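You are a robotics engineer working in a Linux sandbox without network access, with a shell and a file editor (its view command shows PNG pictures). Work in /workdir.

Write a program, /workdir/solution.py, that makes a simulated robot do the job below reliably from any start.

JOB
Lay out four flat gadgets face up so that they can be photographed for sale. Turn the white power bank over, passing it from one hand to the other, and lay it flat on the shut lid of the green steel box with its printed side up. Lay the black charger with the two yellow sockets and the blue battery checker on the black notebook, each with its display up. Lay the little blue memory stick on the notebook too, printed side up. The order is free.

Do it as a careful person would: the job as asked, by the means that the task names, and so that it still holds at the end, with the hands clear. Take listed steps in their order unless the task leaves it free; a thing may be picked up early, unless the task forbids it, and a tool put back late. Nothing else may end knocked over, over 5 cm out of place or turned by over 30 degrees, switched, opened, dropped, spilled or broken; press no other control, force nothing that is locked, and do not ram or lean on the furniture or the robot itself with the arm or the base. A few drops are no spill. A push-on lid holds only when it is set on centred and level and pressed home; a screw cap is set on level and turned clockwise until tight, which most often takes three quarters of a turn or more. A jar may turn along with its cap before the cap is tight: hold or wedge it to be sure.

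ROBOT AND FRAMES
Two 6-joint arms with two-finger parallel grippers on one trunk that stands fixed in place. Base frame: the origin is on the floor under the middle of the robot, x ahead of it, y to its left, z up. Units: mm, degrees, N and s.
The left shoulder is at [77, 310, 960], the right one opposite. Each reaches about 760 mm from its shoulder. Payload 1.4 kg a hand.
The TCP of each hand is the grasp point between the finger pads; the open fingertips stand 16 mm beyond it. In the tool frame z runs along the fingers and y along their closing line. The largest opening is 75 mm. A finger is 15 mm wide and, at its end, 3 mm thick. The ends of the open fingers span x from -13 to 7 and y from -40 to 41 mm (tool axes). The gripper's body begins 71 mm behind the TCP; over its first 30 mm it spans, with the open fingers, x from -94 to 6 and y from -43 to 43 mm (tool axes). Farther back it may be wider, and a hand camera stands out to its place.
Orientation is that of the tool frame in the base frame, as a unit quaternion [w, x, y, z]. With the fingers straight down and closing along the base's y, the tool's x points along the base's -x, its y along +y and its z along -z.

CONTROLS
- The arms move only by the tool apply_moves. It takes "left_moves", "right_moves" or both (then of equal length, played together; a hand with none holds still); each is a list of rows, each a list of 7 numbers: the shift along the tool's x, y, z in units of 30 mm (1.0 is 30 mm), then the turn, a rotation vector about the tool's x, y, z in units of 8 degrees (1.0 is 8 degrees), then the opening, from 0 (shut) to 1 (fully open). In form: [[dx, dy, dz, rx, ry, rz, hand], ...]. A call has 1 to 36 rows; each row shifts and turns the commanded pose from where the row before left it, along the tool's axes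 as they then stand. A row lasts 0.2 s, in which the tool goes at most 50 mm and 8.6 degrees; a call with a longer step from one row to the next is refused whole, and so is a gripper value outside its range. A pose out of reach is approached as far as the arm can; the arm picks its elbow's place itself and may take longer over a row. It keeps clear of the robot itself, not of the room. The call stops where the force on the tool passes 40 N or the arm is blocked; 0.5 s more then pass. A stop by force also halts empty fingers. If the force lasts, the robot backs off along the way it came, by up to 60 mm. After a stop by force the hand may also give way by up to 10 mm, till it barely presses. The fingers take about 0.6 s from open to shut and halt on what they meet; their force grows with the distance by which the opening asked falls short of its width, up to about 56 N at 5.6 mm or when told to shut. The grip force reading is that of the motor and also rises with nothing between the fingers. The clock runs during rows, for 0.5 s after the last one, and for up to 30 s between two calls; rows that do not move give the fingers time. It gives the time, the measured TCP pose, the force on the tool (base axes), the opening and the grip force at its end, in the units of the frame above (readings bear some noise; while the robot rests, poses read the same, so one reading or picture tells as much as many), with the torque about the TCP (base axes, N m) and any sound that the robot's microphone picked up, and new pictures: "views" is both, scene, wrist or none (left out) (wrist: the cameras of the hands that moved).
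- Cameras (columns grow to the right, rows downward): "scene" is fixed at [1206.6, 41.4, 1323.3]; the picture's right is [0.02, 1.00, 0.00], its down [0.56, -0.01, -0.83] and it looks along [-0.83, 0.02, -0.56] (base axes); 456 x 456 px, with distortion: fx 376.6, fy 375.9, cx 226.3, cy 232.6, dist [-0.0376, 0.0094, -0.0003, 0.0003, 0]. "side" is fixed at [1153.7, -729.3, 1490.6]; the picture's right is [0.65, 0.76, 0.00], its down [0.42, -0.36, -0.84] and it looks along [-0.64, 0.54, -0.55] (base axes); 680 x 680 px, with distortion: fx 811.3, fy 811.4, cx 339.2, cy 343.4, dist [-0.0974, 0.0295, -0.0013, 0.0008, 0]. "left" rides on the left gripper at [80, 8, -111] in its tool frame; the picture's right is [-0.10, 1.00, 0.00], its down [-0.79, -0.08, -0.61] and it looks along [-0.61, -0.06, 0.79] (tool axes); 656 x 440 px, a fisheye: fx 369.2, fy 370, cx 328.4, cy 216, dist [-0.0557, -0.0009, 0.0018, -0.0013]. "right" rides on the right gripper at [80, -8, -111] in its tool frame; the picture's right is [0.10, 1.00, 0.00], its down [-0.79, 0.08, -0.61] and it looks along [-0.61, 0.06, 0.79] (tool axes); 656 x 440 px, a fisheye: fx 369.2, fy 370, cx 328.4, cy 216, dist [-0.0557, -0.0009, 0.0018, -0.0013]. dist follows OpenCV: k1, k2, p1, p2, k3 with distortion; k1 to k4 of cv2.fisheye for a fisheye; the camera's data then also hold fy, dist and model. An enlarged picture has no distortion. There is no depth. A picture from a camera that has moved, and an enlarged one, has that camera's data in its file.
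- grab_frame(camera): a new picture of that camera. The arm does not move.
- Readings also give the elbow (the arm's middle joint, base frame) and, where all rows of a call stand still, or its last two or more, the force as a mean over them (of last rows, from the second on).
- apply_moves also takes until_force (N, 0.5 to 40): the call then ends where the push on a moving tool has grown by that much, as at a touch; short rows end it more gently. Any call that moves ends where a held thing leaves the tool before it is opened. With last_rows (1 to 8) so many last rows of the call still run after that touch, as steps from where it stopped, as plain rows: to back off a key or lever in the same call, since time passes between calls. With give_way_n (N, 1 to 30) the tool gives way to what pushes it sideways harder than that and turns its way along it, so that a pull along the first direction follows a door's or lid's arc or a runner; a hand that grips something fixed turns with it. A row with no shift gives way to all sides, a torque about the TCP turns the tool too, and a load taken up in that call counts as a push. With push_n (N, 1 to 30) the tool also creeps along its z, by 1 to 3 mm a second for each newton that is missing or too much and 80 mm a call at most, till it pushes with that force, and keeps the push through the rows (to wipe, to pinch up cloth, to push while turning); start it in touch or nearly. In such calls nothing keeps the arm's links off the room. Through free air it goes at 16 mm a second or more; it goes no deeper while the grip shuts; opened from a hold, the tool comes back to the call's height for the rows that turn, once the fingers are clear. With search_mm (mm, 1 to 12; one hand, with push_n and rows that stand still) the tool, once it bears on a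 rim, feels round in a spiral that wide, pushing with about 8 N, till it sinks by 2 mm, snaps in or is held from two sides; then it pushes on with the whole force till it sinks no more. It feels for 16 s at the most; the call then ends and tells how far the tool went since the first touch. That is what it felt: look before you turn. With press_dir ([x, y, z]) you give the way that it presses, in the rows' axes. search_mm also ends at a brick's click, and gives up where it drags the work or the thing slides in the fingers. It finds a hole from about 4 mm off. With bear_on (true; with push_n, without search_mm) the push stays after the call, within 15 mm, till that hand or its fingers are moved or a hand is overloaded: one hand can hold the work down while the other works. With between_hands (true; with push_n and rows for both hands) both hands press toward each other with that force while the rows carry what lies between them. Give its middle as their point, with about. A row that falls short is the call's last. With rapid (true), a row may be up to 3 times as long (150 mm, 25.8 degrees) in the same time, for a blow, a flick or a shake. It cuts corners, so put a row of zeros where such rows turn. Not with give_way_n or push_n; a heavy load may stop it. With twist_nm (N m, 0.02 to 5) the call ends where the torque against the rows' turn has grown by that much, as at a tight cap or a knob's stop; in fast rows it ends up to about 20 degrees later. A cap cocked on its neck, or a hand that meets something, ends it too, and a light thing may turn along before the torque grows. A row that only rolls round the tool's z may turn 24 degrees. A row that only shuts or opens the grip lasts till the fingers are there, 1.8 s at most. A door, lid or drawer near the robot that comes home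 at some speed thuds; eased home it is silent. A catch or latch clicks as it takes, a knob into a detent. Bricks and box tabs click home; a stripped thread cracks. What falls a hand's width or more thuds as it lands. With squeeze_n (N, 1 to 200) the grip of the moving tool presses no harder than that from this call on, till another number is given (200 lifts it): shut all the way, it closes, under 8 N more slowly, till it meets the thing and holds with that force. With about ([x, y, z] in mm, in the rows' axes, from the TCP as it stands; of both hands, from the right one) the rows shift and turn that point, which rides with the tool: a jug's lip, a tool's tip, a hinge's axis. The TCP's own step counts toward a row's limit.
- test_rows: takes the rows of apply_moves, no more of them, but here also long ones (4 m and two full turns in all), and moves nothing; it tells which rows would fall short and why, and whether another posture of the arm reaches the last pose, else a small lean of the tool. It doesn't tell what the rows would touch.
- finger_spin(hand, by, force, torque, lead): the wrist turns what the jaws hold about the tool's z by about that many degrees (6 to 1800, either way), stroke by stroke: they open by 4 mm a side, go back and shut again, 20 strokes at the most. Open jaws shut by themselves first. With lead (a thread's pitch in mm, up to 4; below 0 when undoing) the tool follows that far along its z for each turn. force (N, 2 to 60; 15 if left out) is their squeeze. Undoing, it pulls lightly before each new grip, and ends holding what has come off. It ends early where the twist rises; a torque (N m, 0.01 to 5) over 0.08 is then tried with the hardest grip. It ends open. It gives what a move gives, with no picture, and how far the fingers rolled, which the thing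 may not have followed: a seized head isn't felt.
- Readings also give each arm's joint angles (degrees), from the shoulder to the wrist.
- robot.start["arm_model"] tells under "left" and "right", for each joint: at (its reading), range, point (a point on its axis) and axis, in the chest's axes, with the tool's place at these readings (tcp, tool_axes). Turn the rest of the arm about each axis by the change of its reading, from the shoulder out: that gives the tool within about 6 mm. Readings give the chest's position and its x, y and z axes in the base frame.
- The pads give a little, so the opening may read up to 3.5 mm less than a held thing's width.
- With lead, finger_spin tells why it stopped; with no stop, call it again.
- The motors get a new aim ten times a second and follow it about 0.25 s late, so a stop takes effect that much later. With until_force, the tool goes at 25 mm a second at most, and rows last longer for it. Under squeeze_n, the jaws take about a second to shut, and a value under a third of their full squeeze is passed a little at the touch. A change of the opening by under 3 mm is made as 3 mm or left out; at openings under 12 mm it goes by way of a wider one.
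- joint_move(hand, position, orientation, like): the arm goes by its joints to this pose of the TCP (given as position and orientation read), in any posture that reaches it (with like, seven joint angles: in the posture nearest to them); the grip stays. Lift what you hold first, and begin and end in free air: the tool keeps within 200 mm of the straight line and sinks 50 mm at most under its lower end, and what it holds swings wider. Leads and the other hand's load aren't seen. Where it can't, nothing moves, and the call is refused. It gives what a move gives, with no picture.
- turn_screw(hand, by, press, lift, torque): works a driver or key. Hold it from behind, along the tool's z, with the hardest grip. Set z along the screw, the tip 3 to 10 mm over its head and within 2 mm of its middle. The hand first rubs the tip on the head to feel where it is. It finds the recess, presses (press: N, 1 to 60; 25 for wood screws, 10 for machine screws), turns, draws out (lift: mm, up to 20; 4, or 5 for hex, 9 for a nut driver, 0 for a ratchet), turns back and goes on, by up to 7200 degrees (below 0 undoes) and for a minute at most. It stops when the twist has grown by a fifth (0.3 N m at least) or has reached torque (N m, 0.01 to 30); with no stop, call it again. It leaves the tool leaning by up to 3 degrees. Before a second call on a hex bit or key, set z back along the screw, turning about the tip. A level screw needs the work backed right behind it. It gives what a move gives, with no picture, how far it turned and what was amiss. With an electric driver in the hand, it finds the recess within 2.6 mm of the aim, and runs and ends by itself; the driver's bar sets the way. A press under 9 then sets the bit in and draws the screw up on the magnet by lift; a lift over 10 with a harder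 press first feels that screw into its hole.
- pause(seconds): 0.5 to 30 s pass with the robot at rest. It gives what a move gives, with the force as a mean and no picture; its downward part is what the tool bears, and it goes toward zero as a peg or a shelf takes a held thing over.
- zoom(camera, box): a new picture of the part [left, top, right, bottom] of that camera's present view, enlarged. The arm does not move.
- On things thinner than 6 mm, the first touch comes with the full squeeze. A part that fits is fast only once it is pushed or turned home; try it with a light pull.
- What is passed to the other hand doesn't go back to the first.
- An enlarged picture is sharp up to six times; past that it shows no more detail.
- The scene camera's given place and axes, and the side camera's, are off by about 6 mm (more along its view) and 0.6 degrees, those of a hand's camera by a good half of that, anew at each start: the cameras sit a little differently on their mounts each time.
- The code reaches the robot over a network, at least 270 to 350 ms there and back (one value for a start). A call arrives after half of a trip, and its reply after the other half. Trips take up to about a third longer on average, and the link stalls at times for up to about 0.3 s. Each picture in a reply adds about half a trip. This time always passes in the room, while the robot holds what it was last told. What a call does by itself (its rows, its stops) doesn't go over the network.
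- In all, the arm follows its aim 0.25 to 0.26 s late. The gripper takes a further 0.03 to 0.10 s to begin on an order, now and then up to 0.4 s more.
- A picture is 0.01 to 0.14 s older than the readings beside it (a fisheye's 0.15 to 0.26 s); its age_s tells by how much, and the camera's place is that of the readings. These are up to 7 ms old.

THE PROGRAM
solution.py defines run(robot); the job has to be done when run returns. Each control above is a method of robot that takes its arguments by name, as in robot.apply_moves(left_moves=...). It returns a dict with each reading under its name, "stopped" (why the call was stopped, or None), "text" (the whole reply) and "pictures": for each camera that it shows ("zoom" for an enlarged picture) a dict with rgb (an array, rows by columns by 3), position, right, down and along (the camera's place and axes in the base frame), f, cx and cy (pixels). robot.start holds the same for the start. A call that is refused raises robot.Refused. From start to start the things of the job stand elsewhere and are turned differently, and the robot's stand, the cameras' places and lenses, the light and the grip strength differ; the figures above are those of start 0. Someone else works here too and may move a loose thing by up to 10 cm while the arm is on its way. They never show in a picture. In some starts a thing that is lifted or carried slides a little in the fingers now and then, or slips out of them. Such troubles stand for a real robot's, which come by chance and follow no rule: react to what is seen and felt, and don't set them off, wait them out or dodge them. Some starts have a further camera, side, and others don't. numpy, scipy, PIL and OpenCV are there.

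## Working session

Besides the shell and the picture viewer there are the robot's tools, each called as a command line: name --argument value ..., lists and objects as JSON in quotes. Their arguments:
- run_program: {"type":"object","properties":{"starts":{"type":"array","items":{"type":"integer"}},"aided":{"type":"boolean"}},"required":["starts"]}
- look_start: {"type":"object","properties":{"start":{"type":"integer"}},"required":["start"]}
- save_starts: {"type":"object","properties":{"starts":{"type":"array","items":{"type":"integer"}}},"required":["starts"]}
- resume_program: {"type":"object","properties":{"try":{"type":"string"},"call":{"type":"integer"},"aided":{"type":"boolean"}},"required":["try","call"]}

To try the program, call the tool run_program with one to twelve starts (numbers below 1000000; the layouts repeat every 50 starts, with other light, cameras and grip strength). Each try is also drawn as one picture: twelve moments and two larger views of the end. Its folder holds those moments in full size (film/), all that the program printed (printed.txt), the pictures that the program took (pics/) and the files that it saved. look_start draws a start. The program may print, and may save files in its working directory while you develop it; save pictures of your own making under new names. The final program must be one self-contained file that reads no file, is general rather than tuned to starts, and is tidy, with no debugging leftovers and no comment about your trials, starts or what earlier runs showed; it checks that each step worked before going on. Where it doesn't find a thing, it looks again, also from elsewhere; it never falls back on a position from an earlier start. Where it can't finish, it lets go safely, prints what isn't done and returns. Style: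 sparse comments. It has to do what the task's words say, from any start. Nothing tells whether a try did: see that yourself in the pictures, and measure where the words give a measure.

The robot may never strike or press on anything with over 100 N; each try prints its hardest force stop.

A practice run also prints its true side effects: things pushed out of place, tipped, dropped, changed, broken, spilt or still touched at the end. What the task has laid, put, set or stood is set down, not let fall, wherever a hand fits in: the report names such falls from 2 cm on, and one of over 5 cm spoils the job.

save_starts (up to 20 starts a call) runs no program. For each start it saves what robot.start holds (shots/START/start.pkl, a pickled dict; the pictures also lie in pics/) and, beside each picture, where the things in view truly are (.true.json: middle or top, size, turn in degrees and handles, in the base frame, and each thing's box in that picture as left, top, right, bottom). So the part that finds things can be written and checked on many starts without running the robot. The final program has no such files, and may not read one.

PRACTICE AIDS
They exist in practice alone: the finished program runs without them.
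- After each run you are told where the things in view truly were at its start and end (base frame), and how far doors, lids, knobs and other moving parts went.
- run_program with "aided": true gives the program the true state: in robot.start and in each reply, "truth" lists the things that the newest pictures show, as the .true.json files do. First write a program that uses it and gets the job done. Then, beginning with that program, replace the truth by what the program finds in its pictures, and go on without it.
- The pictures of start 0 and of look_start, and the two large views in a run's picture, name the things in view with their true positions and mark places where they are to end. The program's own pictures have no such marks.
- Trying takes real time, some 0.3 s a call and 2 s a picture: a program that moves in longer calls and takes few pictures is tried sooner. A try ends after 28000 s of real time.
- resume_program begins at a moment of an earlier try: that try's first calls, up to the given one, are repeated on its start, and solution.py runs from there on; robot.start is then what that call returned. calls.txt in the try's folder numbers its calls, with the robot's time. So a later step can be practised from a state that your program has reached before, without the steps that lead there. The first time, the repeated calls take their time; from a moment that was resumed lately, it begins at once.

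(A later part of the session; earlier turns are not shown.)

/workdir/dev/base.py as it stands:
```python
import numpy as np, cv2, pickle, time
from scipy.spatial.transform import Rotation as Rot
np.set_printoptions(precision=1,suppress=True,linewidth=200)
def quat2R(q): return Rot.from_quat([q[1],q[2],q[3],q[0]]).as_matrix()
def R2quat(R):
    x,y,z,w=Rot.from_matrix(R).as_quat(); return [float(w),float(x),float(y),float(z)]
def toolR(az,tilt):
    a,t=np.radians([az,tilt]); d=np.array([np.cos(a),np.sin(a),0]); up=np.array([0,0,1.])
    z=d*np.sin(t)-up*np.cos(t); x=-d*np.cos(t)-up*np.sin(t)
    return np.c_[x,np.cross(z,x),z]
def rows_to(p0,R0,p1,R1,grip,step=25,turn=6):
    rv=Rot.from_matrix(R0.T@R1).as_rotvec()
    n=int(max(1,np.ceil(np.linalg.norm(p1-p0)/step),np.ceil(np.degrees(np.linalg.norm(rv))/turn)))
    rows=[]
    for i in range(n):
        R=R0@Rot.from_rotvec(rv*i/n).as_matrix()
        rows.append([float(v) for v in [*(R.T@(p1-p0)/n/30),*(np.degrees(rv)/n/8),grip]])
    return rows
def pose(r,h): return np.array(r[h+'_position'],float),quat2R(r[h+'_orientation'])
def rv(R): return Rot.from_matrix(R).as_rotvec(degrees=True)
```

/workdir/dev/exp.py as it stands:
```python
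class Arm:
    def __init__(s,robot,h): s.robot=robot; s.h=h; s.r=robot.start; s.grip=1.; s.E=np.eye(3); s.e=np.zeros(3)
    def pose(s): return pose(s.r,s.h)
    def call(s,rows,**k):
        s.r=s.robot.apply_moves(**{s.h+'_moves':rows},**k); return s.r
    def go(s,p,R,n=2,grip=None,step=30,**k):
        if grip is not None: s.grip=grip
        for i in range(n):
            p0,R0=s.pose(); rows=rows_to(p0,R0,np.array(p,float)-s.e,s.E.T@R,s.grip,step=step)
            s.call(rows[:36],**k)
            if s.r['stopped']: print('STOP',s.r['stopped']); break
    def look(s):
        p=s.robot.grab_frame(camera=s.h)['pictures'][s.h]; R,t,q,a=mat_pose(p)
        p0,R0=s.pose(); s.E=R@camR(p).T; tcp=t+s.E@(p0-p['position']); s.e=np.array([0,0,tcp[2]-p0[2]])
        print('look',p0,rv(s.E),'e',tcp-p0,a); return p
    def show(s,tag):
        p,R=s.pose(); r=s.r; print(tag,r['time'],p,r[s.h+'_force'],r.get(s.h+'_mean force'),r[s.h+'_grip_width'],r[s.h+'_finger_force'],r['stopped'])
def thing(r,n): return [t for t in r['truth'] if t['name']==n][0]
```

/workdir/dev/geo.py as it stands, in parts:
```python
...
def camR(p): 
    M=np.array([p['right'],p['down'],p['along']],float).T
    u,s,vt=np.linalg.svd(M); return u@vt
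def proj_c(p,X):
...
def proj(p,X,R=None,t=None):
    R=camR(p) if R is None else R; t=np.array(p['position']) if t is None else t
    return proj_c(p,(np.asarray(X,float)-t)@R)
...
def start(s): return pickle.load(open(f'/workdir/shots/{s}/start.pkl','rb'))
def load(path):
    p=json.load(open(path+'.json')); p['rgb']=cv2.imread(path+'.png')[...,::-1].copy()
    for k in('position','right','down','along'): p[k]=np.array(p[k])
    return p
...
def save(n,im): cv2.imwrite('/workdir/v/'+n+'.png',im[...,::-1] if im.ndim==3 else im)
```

```bash
cd /workdir/runs/004_start0; cut -c1-200 printed.txt | head -42; ls pics | grep png | tr '\n' ' '
```

```text
look [ 400.6 -129.9  901.4] [-1.1  2.6  4.3] e [-5.9  3.7 -2.8] 1345.8835
look [ 399.  -130.6  859.3] [-1.2  2.7  4.4] e [-5.7  3.9 -3.9] 1239.6952
1 7.4 [ 399.  -130.6  859.3] [4.2, 2.8, -0.4] [4.18, 2.09, -0.48] 74.9 0.1 None
0.5 9.2 [ 398.6 -130.6  859.6] [1.9, 0.4, -0.3] [2.98, 1.69, -0.46] 38.1 0.1 None
0 11.0 [ 399.  -130.2  859.8] [1.7, 0.3, -0.9] [2.53, 1.08, -0.45] 0.0 43.1 None
1 13.0 [ 398.9 -130.2  860.2] [0.4, 0.2, -0.5] [0.66, 0.22, -1.14] 74.6 0.1 None
[[-0.9 -0.2  0.3]
 [-0.2  1.   0.1]
 [-0.3  0.  -1. ]]
look [ 453.2 -110.5  938.7] [-1.1  2.2  4.3] e [-4.9  4.1 -4. ] 1312.4617
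front 16.1 [ 453.2 -110.5  938.7] [-7.5, -3.1, -3.6] None 74.6 0.1 None
[[-1.  0. -0.]
 [ 0.  1.  0.]
 [ 0.  0. -1.]] [ 453.2 -110.5  934.7]
look [ 456.8 -110.7  942.1] [-1.2  2.2  4. ] e [-5.3  3.6 -4.4] 1260.537
prof 19.9 [ 456.8 -110.7  942.1] [6.6, 1.8, 1.0] None 74.6 0.1 None
[[-1.  -0.1 -0. ]
 [-0.1  1.   0. ]
 [-0.   0.  -1. ]] [ 456.8 -110.7  937.7]
look [ 396.8 -282.8  866.6] [-0.2  2.7  4.3] e [-8.6  5.  -3.3] 1080.0709
look [ 395.5 -281.7  822.2] [-0.9  2.5  4.3] e [-7.8  5.1 -4.6] 895.55865
look [ 396.6 -280.5  865.3] [-0.3  4.2  3.9] e [ 0.8  3.6 -5.4] 782.27344
look [ 512.8 -292.3  799.2] [-1.3  3.7  4.1] e [-1.7  6.5 -5.8] 756.52155
look [375.9  12.8 815.2] [-2.6  2.8  4.1] e [ 0.9  0.6 -5.8] 709.84875
look [376.2  12.9 837. ] [-3.4  1.6  4. ] e [-7.   0.2 -6.8] 588.104
look [448.7  80.8 836.7] [-4.   0.   3.8] e [-7.3  0.5 -9.3] 381.2483
look [ 418.3 -131.3  767.9] [-2.5  2.7  4. ] e [-4.2  4.3 -5.3] 527.7286
look [ 418.  -131.1  761.9] [-2.8  2.8  3.9] e [-4.   4.2 -6. ] 474.10648
pre 60.7 [ 418.  -131.1  761.9] [2.4, 0.9, -0.6] None 74.9 0.1 None
STOP stopped in row 7 (right hand): the force on the tool changed by as much as was asked; the commanded pose now lies on the row's line, as far along as the tool got
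touch 63.5 [ 419.4 -129.5  749.9] [-0.1, 0.6, -0.8] None 74.9 0.0 stopped in row 7 (right hand): the force on the tool changed by as much as was asked; the commanded pose now lies on the row's line, a
time: 63.5
left_position: [344.3, 501.8, 930.6]
left_orientation: [0.002, -0.002, 1.0, 0.008]
left_force: [-0.2, -0.2, -0.9]
left_torque: [0.04, 0.0, -0.01]
left_grip_width: 74.9
left_finger_force: 0.1
left_joint angles: [-31.3, 25.1, 0.0, 85.0, 69.2, 90.6, -31.1]
left_elbow: [173.0, 369.0, 1199.1]
right_position: [419.4, -129.5, 749.9]
right_orientation: [0.197, 0.038, 0.98, 0.015]
000_left.png 000_right.png 000_scene.png 000_side.png 003_right.png 007_right.png 008_right.png 009_zoom.png 010_right.png 011_zoom.png 012_right.png 014_zoom.png 015_right.png 016_zoom.png 020_right.png 021_zoom.png 022_zoom.png 025_right.png 026_zoom.png 027_zoom.png 031_right.png 035_right.png 039_right.png 042_right.png 046_right.png 050_right.png 053_right.png 059_right.png 063_right.png 065_right.png 071_right.png 076_right.png 079_right.png 082_right.png 083_right.png 083_scene.png 084_right.png 084_scene.png 
```

```bash
cd /workdir/runs/004_start0/pics; python3 -c "
import cv2,numpy as np
r=lambda n,s=None:cv2.imread(n+'.png') if s is None else cv2.resize(cv2.imread(n+'.png'),s,interpolation=cv2.INTER_AREA)
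a=np.hstack([r(n,(440,440)) for n in ('021_zoom','022_zoom','009_zoom')])
b=np.hstack([r(n,(440,440)) for n in ('011_zoom','014_zoom','083_scene')])
cv2.imwrite('/workdir/v/a.png',np.vstack([a,b]))
n=['035','039','042','046','053','082']
cv2.imwrite('/workdir/v/b.png',np.vstack([np.hstack([r(k+'_right')[:380] for k in n[i:i+2]]) for i in (0,2,4)]))
"; tail -n 12 ../calls.txt | tr '\n' ';'
```

```text
59 71.7 s grab_frame;60 73.3 s apply_moves;61 75.7 s apply_moves;62 76.7 s apply_moves;63 77.0 s grab_frame;64 78.2 s apply_moves;65 79.2 s apply_moves;66 79.5 s grab_frame;67 84.3 s apply_moves;68 84.6 s grab_frame;69 87.7 s apply_moves;70 89.2 s apply_moves;
```

View /workdir/v/a.png

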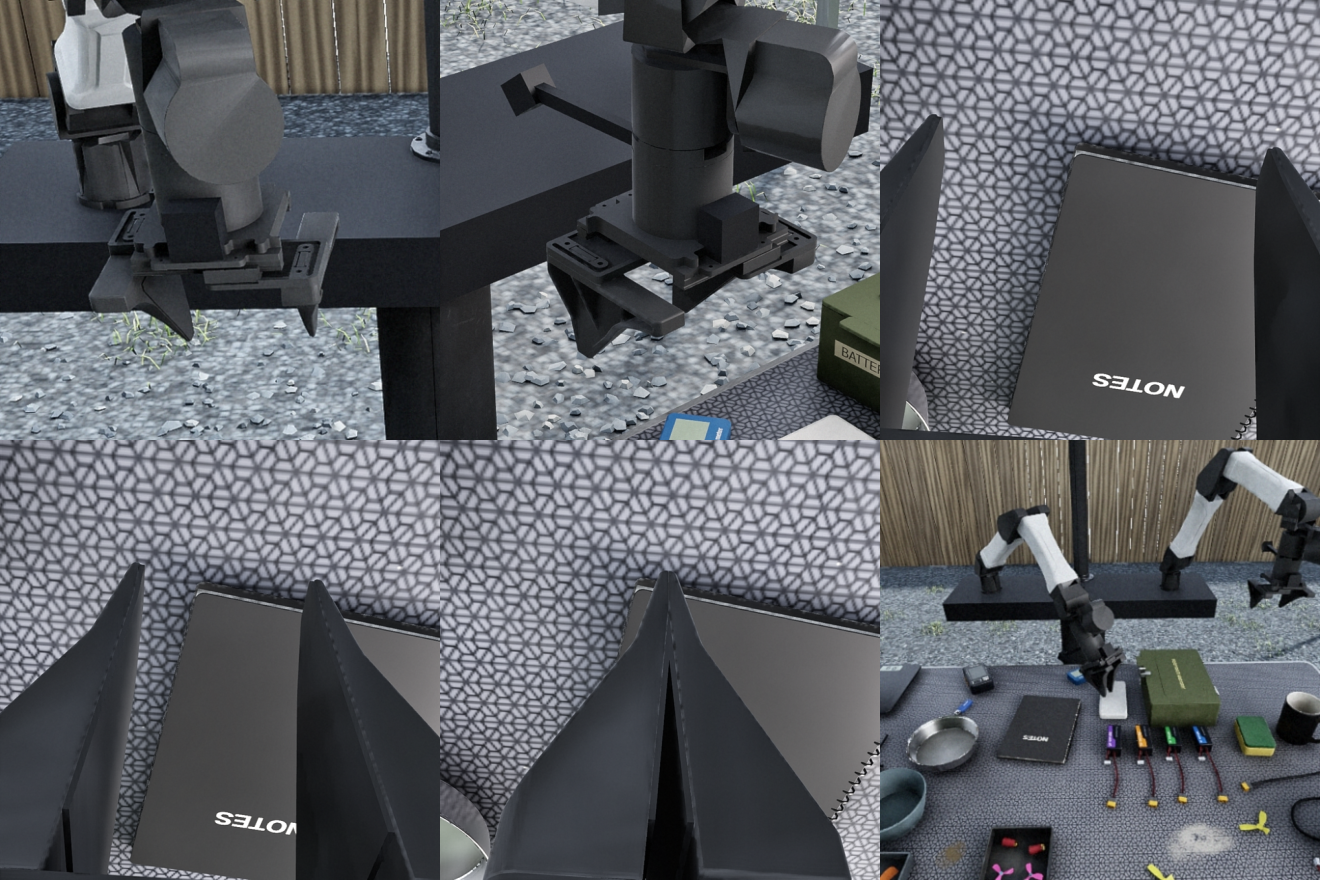

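View /workdir/v/b.png

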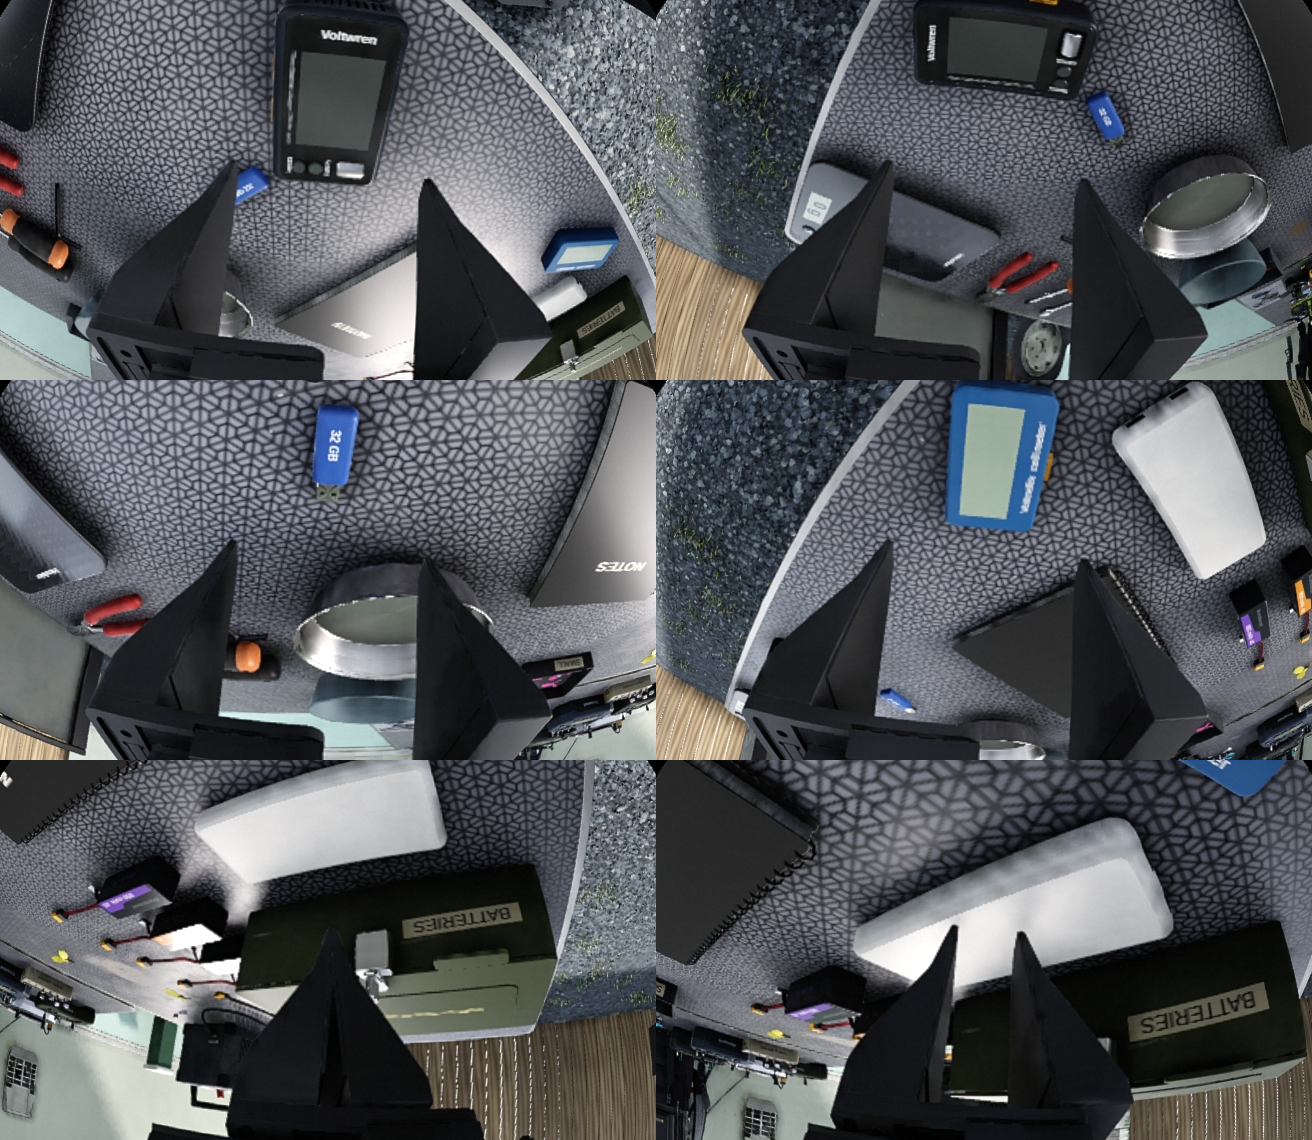

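```bash
cd /workdir/dev; cat > t5.py <<'E'
from geo import *
ims=[]
for n in ('009','011','014'):
    p=load(f'/workdir/runs/004_start0/pics/{n}_zoom'); im=p['rgb'].copy(); im=(255*(im/255.)**.7).astype(np.uint8)
    for x in range(0,656,50):
        for y in range(150,656,50): cv2.circle(im,(x,y),1,(255,0,0),-1)
        cv2.putText(im,str(x),(x,162),0,.35,(255,255,0))
    for y in range(200,656,50): cv2.putText(im,str(y),(330,y),0,.35,(255,255,0))
    ims.append(im[150:]); print(p['f'],p['cx'],p['cy'])
p=load('/workdir/runs/004_start0/pics/008_right'); im=(255*(p['rgb']/255.)**.6).astype(np.uint8)
ims.append(np.vstack([im,np.zeros((66,656,3),np.uint8)]))
save('a',np.vstack([np.hstack(ims[:2]),np.hstack(ims[2:])]))
E
python3 t5.py
```

```text
921.1 329.1 315.9
921.1 329.1 315.9
921.1 329.1 315.9
```

View /workdir/v/a.png

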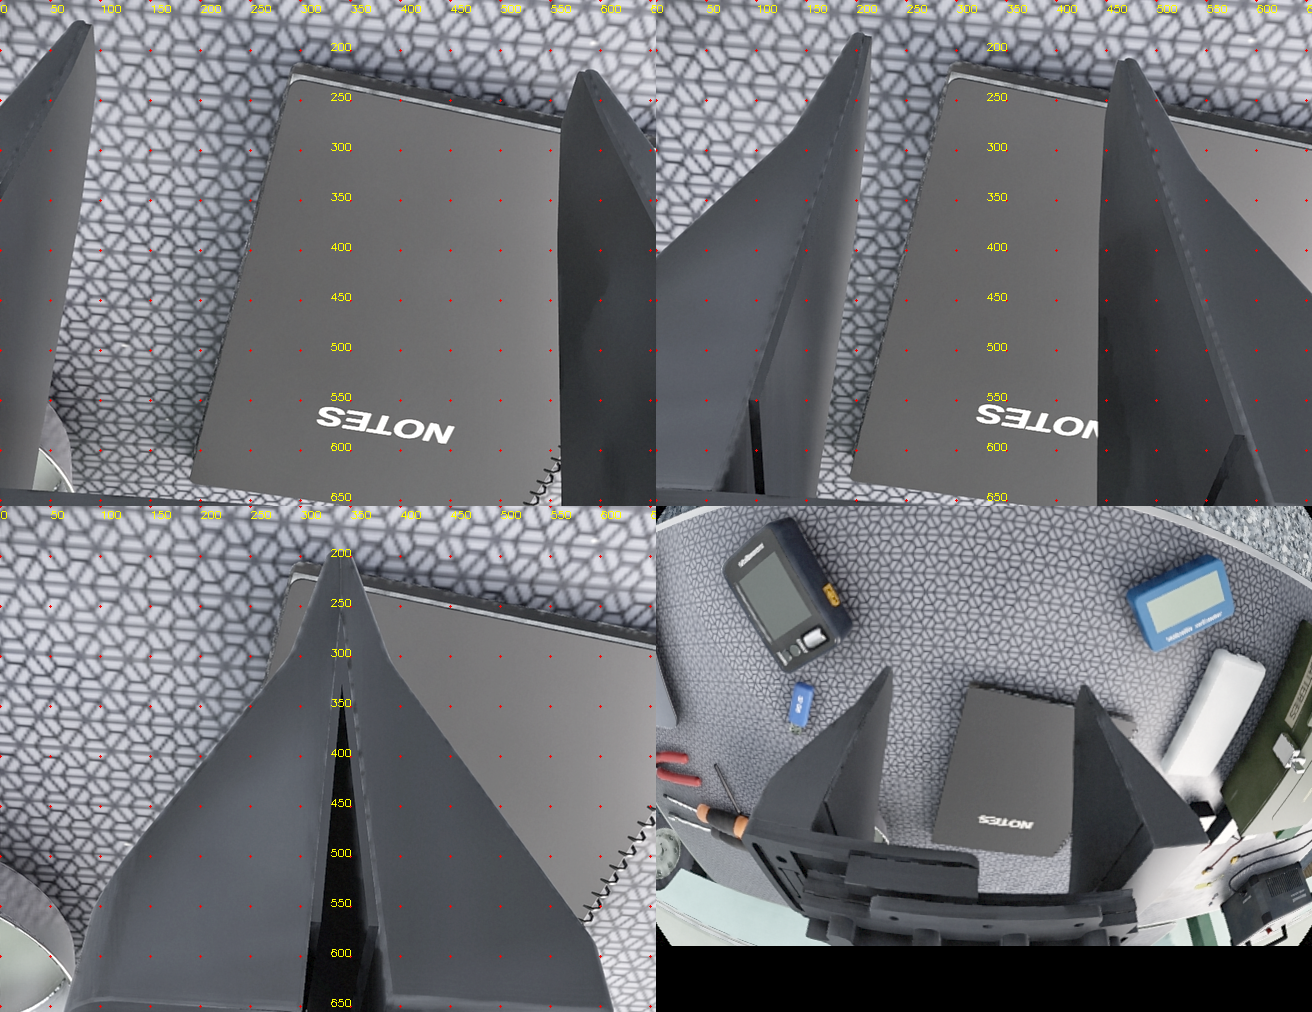

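```bash
cd /workdir/dev; cat > t6.py <<'E'
from geo import *
from base import quat2R
from scipy.optimize import least_squares, minimize
np.set_printoptions(precision=1,suppress=True,linewidth=200)
M=[]
for s in range(30):
    st=start(s); p=st['pictures']['right']; R=quat2R(st['right_orientation']); M.append(np.c_[R.T@camR(p),R.T@(p['position']-st['right_position'])])
M=np.mean(M,0); print(np.array2string(M,precision=4))
RC=M[:,:3]; TC=np.array([80,-8,-111.])
Z=dict(f=921.1,cx=329.1,cy=315.9); F=start(0)['pictures']['right']
obs=[(0,74.9,-1,(85,171),Z),(0,74.9,1,(586,220),Z),(0,38.1,-1,(207,183),Z),(0,38.1,1,(471,209),Z),(0,0,-1,(334,195),Z),(0,0,1,(347,197),Z),
(1,38.1,-1,(135,287),Z),(1,38.1,1,(540,320),Z),(1,0,-1,(289,302),Z),(1,0,1,(392,310),Z),
(2,0,-1,(113,522),Z),(2,0,1,(590,575),Z),(2,74.9,-1,(110,272),F),(3,0,-1,(72,645),Z),(3,0,1,(615,690),Z),(3,74.9,-1,(89,328),F),(3,74.9,1,(553,337),F),
(4,74.9,-1,(95,215),Z),(4,74.9,1,(562,268),Z),(4,38.1,-1,(213,230),Z),(4,38.1,1,(450,255),Z),
(5,74.9,-1,(70,400),Z),(5,74.9,1,(557,445),Z),(5,38.1,-1,(190,412),Z),(5,38.1,1,(443,435),Z),
(6,74.9,-1,(40,630),Z),(6,74.9,1,(561,680),Z),(6,38.1,-1,(160,640),Z),(6,38.1,1,(442,666),Z)]
V0=np.array([[3,1.5,16],[3,7,-10],[5,28,-45],[6,30,-60],[-10,0,12],[-20,0,-15],[-40,0,-50.]])
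def res(x):
    V=x[1:].reshape(-1,3); d=np.array([0,x[0],0]); r=[]
    for i,w,sg,uv,c in obs:
        P=V[i]*[1,sg,1]+[0,sg*w/2,0]; r+=list(proj_c(c,(P-TC-d)@RC)-uv)
    return np.array(r)
o=least_squares(res,np.r_[0,V0.ravel()],loss='soft_l1'); print(o.x[0]); print(o.x[1:].reshape(-1,3)); print(o.fun.reshape(-1,2).T)
E
python3 t6.py
```

```text
[[   0.0971   -0.7871   -0.6092   80.332 ]
 [   0.9953    0.0768    0.0594   -7.957 ]
 [   0.       -0.6121    0.7908 -110.8117]]
-0.37239332544357706
[[  9.4   0.9  10.6]
 [ 10.    6.7 -17.8]
 [ 16.9  20.6 -60. ]
 [ 10.5  22.6 -68.6]
 [ -0.4   0.   12.6]
 [-23.3   1.4  -5.4]
 [-46.6   2.6 -30.9]]
[[ -1.9   0.5  -0.1  -2.3  -1.   -2.2   2.2   0.2  -0.    1.3  -0.3  -0.5  -7.8  -0.1  -0.    3.3   1.3   0.5   0.3  -0.2   0.3   2.2   0.2  -0.1   2.   -2.1  -1.1   1.    1.1]
 [  3.1  -3.1   1.6  -2.1   0.3  -0.7   2.2   0.6  -0.9  -0.8   0.7 -22.3   3.7  10.9  -4.7 -11.1   4.6   8.3  -6.4   2.9  -2.6   7.1  -4.    3.3  -1.8   5.8 -15.3   2.7  -7.7]]
```

```bash
cd /workdir/dev; cat > t7.py <<'E'
from geo import *
from scipy.optimize import minimize
from scipy.ndimage import map_coordinates
np.set_printoptions(precision=1,suppress=True,linewidth=200)
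RC=np.array([[0.0971,-0.7871,-0.6092],[0.9953,0.0768,0.0594],[0,-0.6121,0.7908]]); TC=np.array([80,-8,-111.])
def mount(h): return (RC,TC) if h=='right' else (np.diag([1,-1,1.])@RC@np.diag([-1,1,1.]),TC*[1,-1,1])
V=np.array([[16.9,20.6,-60],[10,6.7,-17.8],[9.4,2.4,10],[9.4,-.3,10.6],[-.4,0,12.6],[-23.3,1.4,-5.4]])
def outline(V,w,sg):
    P=V*[1,sg,1]+[0,sg*w/2,0]; out=[]
    for a,b,n in zip(P[:-1],P[1:],(30,30,8,12,30)):
        s=(np.arange(n)[:,None]+.5)/n; out.append(np.stack([a+(b-a)*s,a+(b-a)*(s+.01)],1))
    return np.concatenate(out)
def score(V,d,g,p,h,w=74.9):
    R,t=mount(h); tot=0
    for sg in(-1,1):
        uv=proj_c(p,(outline(V,w,sg)-t-d[...,None,None,:])@R); e=uv[...,1,:]-uv[...,0,:]; e/=np.linalg.norm(e,axis=-1,keepdims=True)
        n=np.stack([-e[...,1],e[...,0]],-1)*sg
        s=lambda q:map_coordinates(g,[q[...,1],q[...,0]],order=1)
        tot=tot+np.clip(s(uv[...,0,:]+n)-s(uv[...,0,:]-n),-.25,.25).mean(-1)
    return tot
def prep(p): return cv2.GaussianBlur(np.log(p['rgb'].astype(np.float32).mean(2)+10),(0,0),.7)
def fit(V,g,p,h):
    R,t=mount(h); d=np.zeros(3)
    for st,n in((1,(8,8,3)),(.4,(3,3,4)),(.15,(2,2,4))):
        G=np.stack(np.meshgrid(*[np.arange(-k,k+1)*st for k in n],indexing='ij'),-1).reshape(-1,3)*[1,1,3 if st==1 else 1.5]@R.T+d
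        sc=score(V,G,g,p,h); d=G[sc.argmax()]
    return d,sc.max()
D=[(h,start(s)['pictures'][h]) for s in range(30) for h in('left','right')]; D=[(h,p,prep(p)) for h,p in D]
for it in range(3):
    r=[fit(V,g,p,h) for h,p,g in D]; d=np.array([a for a,b in r]); sc=np.array([b for a,b in r]); good=np.flatnonzero(sc>np.median(sc)*.7)
    print('mean',d[good].mean(0),'std',d[good].std(0),'L',d[0::2].mean(0),'R',d[1::2].mean(0),np.sort(sc)[[0,3,10,30]]*100)
    if it==2: break
    m=d[good].mean(0)*[1,0,1]; V=V-m; d=d-m
    ray=V-TC*[1,0,1]; ray/=np.linalg.norm(ray,axis=1,keepdims=True); up=np.cross(ray,[0,1,0])
    mk=lambda x:V+x[:6,None]*[0,1,0]+x[6:,None]*up
    o=minimize(lambda x:-np.mean([score(mk(x),d[i],D[i][2],D[i][1],D[i][0]) for i in good[::2]])+1e-4*x@x,np.zeros(12),method='Powell',options=dict(xtol=.05,ftol=1e-3,maxiter=3))
    V=mk(o.x); print(V.tolist().__repr__()[:0],V)
print(np.c_[d,sc*100][:12].T)
ims=[]
for i in list(np.argsort(sc)[:12])+list(range(4)):
    h,p,g=D[i]; R,t=mount(h); im=cv2.resize((255*(p['rgb'][135:275,110:530]/255.)**.6).astype(np.uint8),None,fx=1.5,fy=1.5,interpolation=cv2.INTER_CUBIC)
    for sg in(-1,1):
        for u in proj_c(p,(outline(V,74.9,sg)[::4,0]-t-d[i])@R): cv2.circle(im,tuple(np.int32((u-[110,135]+.5)*1.5)),0,(255,0,0),-1)
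    ims.append(im)
save('a',np.vstack([np.hstack(ims[i:i+2]) for i in range(0,10,2)]))
E
time python3 t7.py
```

```text
mean [ 3.1  0.3 -2.5] std [2.7 2.  3.5] L [ 2.5  0.1 -2.1] R [ 3.7  0.6 -3. ] [13.2 27.5 31.4 37.6]
 [[ 13.1  18.3 -58.3]
 [  7.1   7.  -15.2]
 [  6.6   2.1  12.7]
 [  6.5  -0.   13.2]
 [ -3.5  -0.   15.1]
 [-25.1   1.4  -1.6]]
mean [ 0.1  0.2 -0.1] std [2.8 2.1 3.5] L [-0.6 -0.3  0.6] R [ 0.6  0.7 -0.5] [18.6 33.2 37.6 41.6]
 [[ 13.   18.3 -58.2]
 [  7.    7.  -15. ]
 [  6.7   2.   12.9]
 [  6.3  -0.   13.3]
 [ -3.7  -0.   15.2]
 [-24.7   1.3  -1. ]]
mean [ 0.   0.2 -0. ] std [2.8 2.  3.6] L [-0.7 -0.3  0.6] R [ 0.5  0.7 -0.4] [18.3 33.4 37.8 41.7]
[[ 2.3 -3.4 -3.9  0.3 -4.7  1.  -5.8 -0.4  0.1  0.8 -3.4 -0.1]
 [ 2.5  0.3  3.6  0.2  3.2 -2.3 -2.3  2.9 -3.2  1.5 -0.1  1.6]
 [-1.8  3.   3.3 -1.3  7.   2.1  0.4  4.3 -1.7  4.3  4.7 -4.7]
 [48.4 37.8 43.  41.2 45.  39.8 41.8 44.  42.4 44.4 35.4 30.8]]
real	0m26.752s
user	0m24.682s
sys	0m2.079s
```

View /workdir/v/a.png

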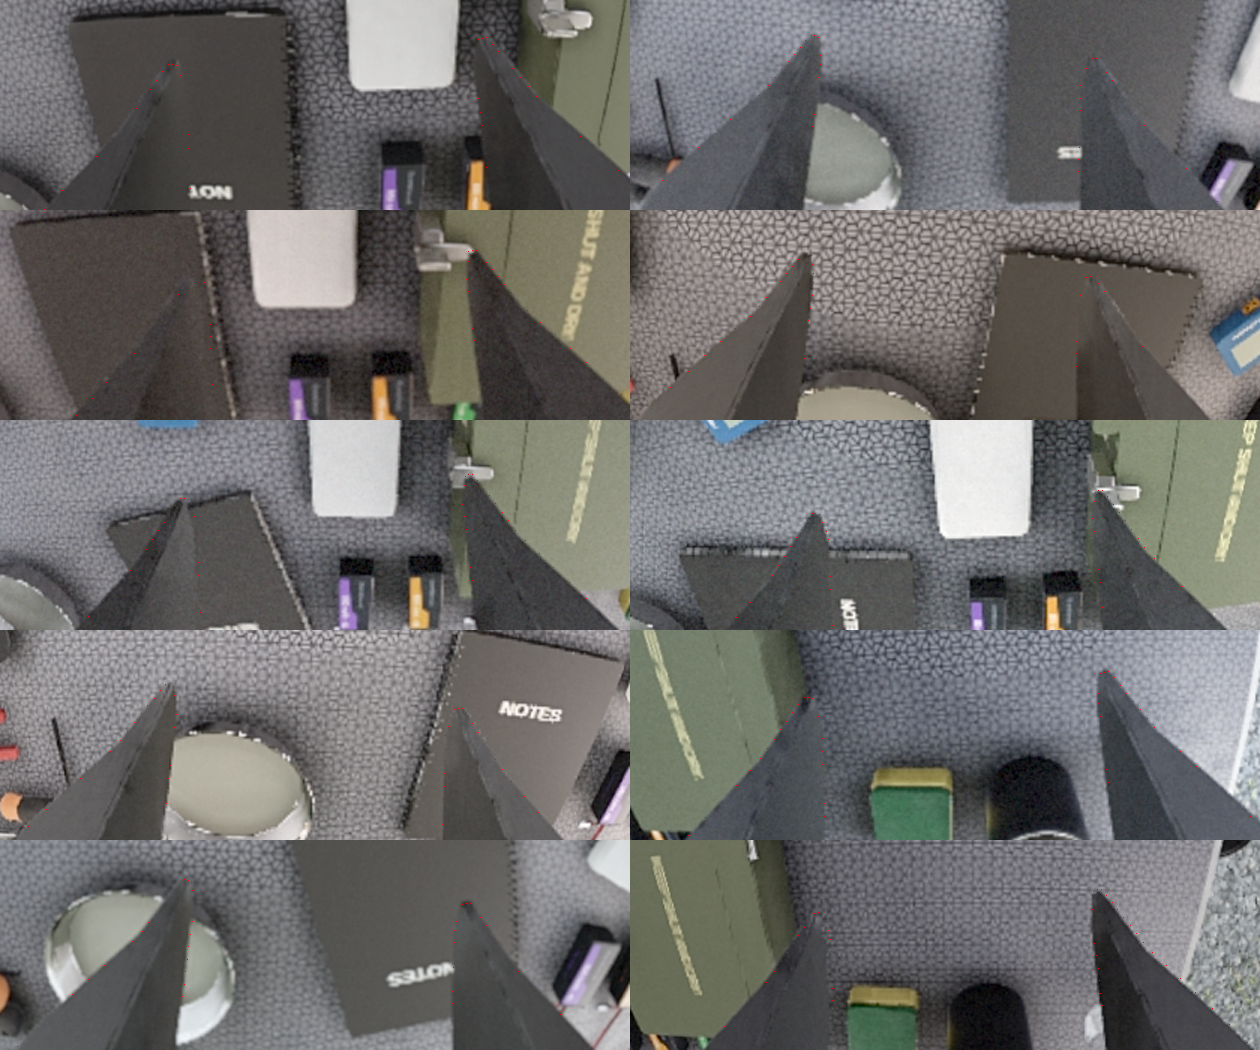

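```bash
cd /workdir; cat > dev/mk.sh <<'E'
cd /workdir; cat dev/base.py > solution.py; sed -n '1,/^def corners/p' dev/geo.py | head -n -1 >> solution.py; sed -n '2,/^if __name__/p' dev/mat.py | head -n -1 >> solution.py; cat dev/exp.py >> solution.py
E
sh dev/mk.sh; cat >> solution.py <<'E'
def tiles(p):
    X,Y=np.meshgrid(np.arange(190,831,20.),np.arange(-560,421,20.))
    P=np.stack([X,Y,np.full_like(X,720)],-1).reshape(-1,3)
    uv=proj(p,P); H,W=p['rgb'].shape[:2]
    uv=uv[(uv[:,0]>0)&(uv[:,0]<W)&(uv[:,1]>0)&(uv[:,1]<H)]
    v=np.array([450,-50,720])-p['position']; d=np.linalg.norm(v)
    size=int(W/(d*d/p['f']/-v[2]/1.15))
    lo,hi=uv.min(0),uv.max(0); n=np.ceil((hi-lo-6)/(size-6)).astype(int); out=[]
    for y in np.linspace(lo[1],hi[1]-size,n[1]):
        for x in np.linspace(lo[0],hi[0]-size,n[0]):
            x,y=np.clip(x,0,W-size),np.clip(y,0,H-size)
            if np.sum((uv[:,0]>x)&(uv[:,0]<x+size)&(uv[:,1]>y)&(uv[:,1]<y+size))>10: out.append([int(x),int(y),int(x)+size,int(y)+size])
    return out
def run(robot):
    r=robot.start
    for P,az in (([220,300,985],0),([330,150,900],0)):
        rows={}
        for h,s in(('left',1),('right',-1)):
            p,R=pose(r,h); rows[h+'_moves']=rows_to(p,R,np.array(P)*[1,s,1.],toolR(az,5),1,step=40)
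        n=max(map(len,rows.values()))
        for k in rows: rows[k]+=[[0,0,0,0,0,0,1]]*(n-len(rows[k]))
        r=robot.apply_moves(**rows,views='wrist')
        if P[0]==220:
            for b in tiles(robot.start['pictures']['scene']): robot.zoom(camera='scene',box=b)
E
cd dev; python3 -c "
import sys; sys.path.insert(0,'..')
import solution as S
from geo import *
print([(len(S.tiles(start(s)['pictures']['scene'])),S.tiles(start(s)['pictures']['scene'])[0][2]-S.tiles(start(s)['pictures']['scene'])[0][0]) for s in range(30)])"
```

```text
[(8, 126), (6, 177), (6, 191), (6, 185), (6, 197), (6, 192), (6, 190), (6, 207), (6, 179), (6, 183), (6, 190), (6, 185), (6, 180), (6, 144), (8, 153), (6, 211), (6, 159), (8, 144), (6, 176), (6, 162), (6, 196), (6, 200), (6, 191), (6, 177), (6, 170), (6, 160), (6, 164), (6, 174), (6, 156), (6, 180)]
```

run_program --starts '[0,3,5,10,11,12,13,15,17,20,26,27]'

```text
start 0: the program ran to its end; ended at 9 s after 10 calls; force stops 0; side effects: none; picture: runs/005_start0/film.png
truly, at the start (base frame, mm): power bank middle [479.0, 92.0, 728.0], turned 87.0 degrees; battery box lid middle [469.0, 248.0, 792.0], turned to -0.0 degrees (shut 0.0, open 105.0); black dual charger middle [397.0, -281.0, 736.0], turned 29.0 degrees; notebook middle [583.0, -80.0, 726.0], turned -98.0 degrees; blue battery checker middle [376.0, 11.0, 729.0], turned 127.0 degrees; usb stick middle [508.0, -292.0, 724.0], turned -22.0 degrees; dual charger current roller middle [424.0, -251.0, 751.0], turned to -0.0 degrees (shut 0.0, open 360.0); dual charger power inlet middle [400.0, -246.0, 734.0], slid to -0.0 (shut 0.0, open 0.0); dual charger start key middle [433.0, -268.0, 753.0], slid to -0.0 (shut 0.0, open 2.0);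 dual charger store key middle [437.0, -276.0, 753.0], slid to -0.0 (shut 0.0, open 2.0); dual charger left socket middle [399.0, -314.0, 734.0], slid to -0.0 (shut 0.0, open 0.0); lid middle [635.0, 630.0, 930.0], turned -90.0 degrees; dual charger right socket middle [423.0, -300.0, 734.0], slid to -0.0 (shut 0.0, open 0.0); mug middle [635.0, 510.0, 767.0], turned 30.0 degrees; green steel battery box middle [470.0, 244.0, 757.0], turned 0.0 degrees; water bottle middle [635.0, 630.0, 826.0], turned -90.0 degrees
truly, at the end (base frame, mm): power bank middle [479.0, 92.0, 728.0], turned 87.0 degrees; battery box lid middle [469.0, 248.0, 792.0], turned to -0.0 degrees (shut 0.0, open 105.0); black dual charger middle [397.0, -281.0, 736.0], turned 29.0 degrees; notebook middle [583.0, -80.0, 726.0], turned -98.0 degrees; blue battery checker middle [376.0, 11.0, 729.0], turned 127.0 degrees; usb stick middle [508.0, -292.0, 724.0], turned -22.0 degrees; battery box catch middle [470.0, 167.0, 799.0], turned to 0.0 degrees (shut 0.0, open 90.0); dual charger current roller middle [424.0, -251.0, 751.0], turned to -0.0 degrees (shut 0.0, open 360.0); dual charger power inlet middle [400.0, -246.0, 734.0], slid to -0.0 (shut 0.0, open 0.0); dual charger start key middle [433.0, -268.0, 753.0], slid to -0.0 (shut 0.0, open 2.0); dual charger store key middle [437.0, -276.0, 753.0], slid to -0.0 (shut 0.0, open 2.0); battery checker socket middle [396.0, 25.0, 729.0], slid to -0.0 (shut 0.0, open 0.0); green steel battery box middle [470.0, 244.0, 757.0], turned 0.0 degrees; dual charger left socket middle [399.0, -314.0, 734.0], slid to -0.0 (shut 0.0, open 0.0); dual charger right socket middle [423.0, -300.0, 734.0], slid to -0.0 (shut 0.0, open 0.0); orange flight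 battery middle [651.0, 148.0, 733.0], turned 1.0 degrees
truly, parts that move: battery box lid turns from 0 (shut) to 105 (open) degrees: -0 at the start, -0 to -0 on the way, -0 at the end; dual charger current roller turns from 0 (shut) to 360 (open) degrees: -0 at the start, -0 to -0 on the way, -0 at the end; dual charger power inlet slides from 0 (shut) to 0 (open) mm: -0 at the start, -0 to -0 on the way, -0 at the end; dual charger start key slides from 0 (shut) to 2 (open) mm: -0 at the start, -0 to -0 on the way, -0 at the end; dual charger store key slides from 0 (shut) to 2 (open) mm: -0 at the start, -0 to -0 on the way, -0 at the end; dual charger left socket slides from 0 (shut) to 0 (open) mm: -0 at the start, -0 to -0 on the way, -0 at the end; dual charger right socket slides from 0 (shut) to 0 (open) mm: -0 at the start, -0 to -0 on the way, -0 at the end; battery box catch turns from 0 (shut) to 90 (open) degrees: 0 at the start, 0 to 0 on the way, 0 at the end

start 3: the program ran to its end; ended at 7 s after 8 calls; force stops 0; side effects: none; picture: runs/005_start3/film.png
truly, at the start (base frame, mm): power bank middle [429.0, 142.0, 728.0], turned 87.0 degrees; battery box lid middle [419.0, 298.0, 792.0], turned to -0.0 degrees (shut 0.0, open 105.0); black dual charger middle [353.0, -165.0, 736.0], turned 167.0 degrees; notebook middle [577.0, -16.0, 726.0], turned 93.0 degrees; blue battery checker middle [385.0, -64.0, 729.0], turned -104.0 degrees; usb stick middle [502.0, -332.0, 724.0], turned -87.0 degrees; battery box catch middle [420.0, 217.0, 799.0], turned to 0.0 degrees (shut 0.0, open 90.0); dual charger store key middle [319.0, -142.0, 753.0], slid to -0.0 (shut 0.0, open 2.0); dual charger start key middle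 [317.0, -151.0, 753.0], slid to -0.0 (shut 0.0, open 2.0); green steel battery box middle [420.0, 294.0, 757.0], turned 0.0 degrees; dual charger current roller middle [313.0, -170.0, 751.0], turned to -0.0 degrees (shut 0.0, open 360.0); dual charger right socket middle [346.0, -133.0, 734.0], slid to -0.0 (shut 0.0, open 0.0); dual charger left socket middle [374.0, -140.0, 734.0], slid to -0.0 (shut 0.0, open 0.0); battery checker socket middle [361.0, -58.0, 729.0], slid to -0.0 (shut 0.0, open 0.0); orange flight battery middle [601.0, 198.0, 733.0], turned 1.0 degrees; purple flight battery middle [601.0, 132.0, 733.0], turned -4.0 degrees
truly, at the end (base frame, mm): power bank middle [429.0, 142.0, 728.0], turned 87.0 degrees; battery box lid middle [419.0, 298.0, 792.0], turned to -0.0 degrees (shut 0.0, open 105.0); black dual charger middle [353.0, -165.0, 736.0], turned 167.0 degrees; notebook middle [577.0, -16.0, 726.0], turned 93.0 degrees; blue battery checker middle [385.0, -64.0, 729.0], turned -104.0 degrees; usb stick middle [502.0, -332.0, 724.0], turned -87.0 degrees; dual charger start key middle [317.0, -151.0, 753.0], slid to -0.0 (shut 0.0, open 2.0); dual charger store key middle [319.0, -142.0, 753.0], slid to -0.0 (shut 0.0, open 2.0); dual charger current roller middle [313.0, -170.0, 751.0], turned to -0.0 degrees (shut 0.0, open 360.0); battery box catch middle [420.0, 217.0, 799.0], turned to 0.0 degrees (shut 0.0, open 90.0); dual charger right socket middle [346.0, -133.0, 734.0], slid to -0.0 (shut 0.0, open 0.0); dual charger left socket middle [374.0, -140.0, 734.0], slid to -0.0 (shut 0.0, open 0.0); battery checker socket middle [361.0, -58.0, 729.0], slid to -0.0 (shut 0.0, open 0.0); green steel battery box middle [420.0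, 294.0, 757.0], turned 0.0 degrees; purple flight battery middle [601.0, 132.0, 733.0], turned -4.0 degrees; orange flight battery middle [601.0, 198.0, 733.0], turned 1.0 degrees
truly, parts that move: battery box lid turns from 0 (shut) to 105 (open) degrees: -0 at the start, -0 to -0 on the way, -0 at the end; battery box catch turns from 0 (shut) to 90 (open) degrees: 0 at the start, 0 to 0 on the way, 0 at the end; dual charger store key slides from 0 (shut) to 2 (open) mm: -0 at the start, -0 to -0 on the way, -0 at the end; dual charger start key slides from 0 (shut) to 2 (open) mm: -0 at the start, -0 to -0 on the way, -0 at the end; dual charger current roller turns from 0 (shut) to 360 (open) degrees: -0 at the start, -0 to -0 on the way, -0 at the end; dual charger right socket slides from 0 (shut) to 0 (open) mm: -0 at the start, -0 to -0 on the way, -0 at the end; dual charger left socket slides from 0 (shut) to 0 (open) mm: -0 at the start, -0 to -0 on the way, -0 at the end; battery checker socket slides from 0 (shut) to 0 (open) mm: -0 at the start, -0 to -0 on the way, -0 at the end

start 5: the program ran to its end; ended at 8 s after 8 calls; force stops 0; side effects: none; picture: runs/005_start5/film.png
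truly, at the start (base frame, mm): power bank middle [379.0, 42.0, 728.0], turned 87.0 degrees; battery box lid middle [369.0, 198.0, 792.0], turned to -0.0 degrees (shut 0.0, open 105.0); black dual charger middle [257.0, -255.0, 736.0], turned -48.0 degrees; notebook middle [476.0, -105.0, 726.0], turned -81.0 degrees; blue battery checker middle [291.0, -136.0, 729.0], turned 16.0 degrees; usb stick middle [394.0, -320.0, 724.0], turned 95.0 degrees; dual charger current roller middle [293.0, -274.0, 751.0], turned to -0.0 degrees (shut 0.0, open 360.0); dual charger start key middle [278.0, -287.0, 753.0], slid to -0.0 (shut 0.0, open 2.0); dual charger store key middle [271.0, -293.0, 753.0], slid to -0.0 (shut 0.0, open 2.0); dual charger power inlet middle [292.0, -250.0, 734.0], slid to -0.0 (shut 0.0, open 0.0); battery checker socket middle [298.0, -160.0, 729.0], slid to -0.0 (shut 0.0, open 0.0); mug middle [535.0, 460.0, 767.0], turned 30.0 degrees; green steel battery box middle [370.0, 194.0, 757.0], turned 0.0 degrees; water bottle middle [535.0, 580.0, 826.0], turned -90.0 degrees; sponge middle [535.0, 350.0, 736.0]; battery box catch middle [370.0, 117.0, 799.0], turned to 0.0 degrees (shut 0.0, open 90.0)
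truly, at the end (base frame, mm): power bank middle [379.0, 42.0, 728.0], turned 87.0 degrees; battery box lid middle [369.0, 198.0, 792.0], turned to -0.0 degrees (shut 0.0, open 105.0); black dual charger middle [257.0, -255.0, 736.0], turned -48.0 degrees; notebook middle [476.0, -105.0, 726.0], turned -81.0 degrees; blue battery checker middle [291.0, -136.0, 729.0], turned 16.0 degrees; usb stick middle [394.0, -320.0, 724.0], turned 95.0 degrees; battery box catch middle [370.0, 117.0, 799.0], turned to 0.0 degrees (shut 0.0, open 90.0); green steel battery box middle [370.0, 194.0, 757.0], turned 0.0 degrees; battery checker socket middle [298.0, -160.0, 729.0], slid to -0.0 (shut 0.0, open 0.0); dual charger current roller middle [293.0, -274.0, 751.0], turned to -0.0 degrees (shut 0.0, open 360.0); dual charger power inlet middle [292.0, -250.0, 734.0], slid to -0.0 (shut 0.0, open 0.0); dual charger start key middle [278.0, -287.0, 753.0], slid to -0.0 (shut 0.0, open 2.0); dual charger store key middle [271.0, -293.0, 753.0], slid to -0.0 (shut 0.0, open 2.0); green flight battery middle [551.0, 162.0, 733.0], turned -2.0 degrees; orange flight battery middle [551.0, 98.0, 733.0], turned 1.0 degrees; blue flight battery middle [551.0, 228.0, 733.0], turned 3.0 degrees
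truly, parts that move: battery box lid turns from 0 (shut) to 105 (open) degrees: -0 at the start, -0 to -0 on the way, -0 at the end; dual charger current roller turns from 0 (shut) to 360 (open) degrees: -0 at the start, -0 to -0 on the way, -0 at the end; dual charger start key slides from 0 (shut) to 2 (open) mm: -0 at the start, -0 to -0 on the way, -0 at the end; dual charger store key slides from 0 (shut) to 2 (open) mm: -0 at the start, -0 to -0 on the way, -0 at the end; dual charger power inlet slides from 0 (shut) to 0 (open) mm: -0 at the start, -0 to -0 on the way, -0 at the end; battery checker socket slides from 0 (shut) to 0 (open) mm: -0 at the start, -0 to -0 on the way, -0 at the end; battery box catch turns from 0 (shut) to 90 (open) degrees: 0 at the start, 0 to 0 on the way, 0 at the end; dual charger left socket slides from 0 (shut) to 0 (open) mm: -0 at the start, -0 to -0 on the way, -0 at the end

start 10: the program ran to its end; ended at 9 s after 8 calls; force stops 0; side effects: none; picture: runs/005_start10/film.png
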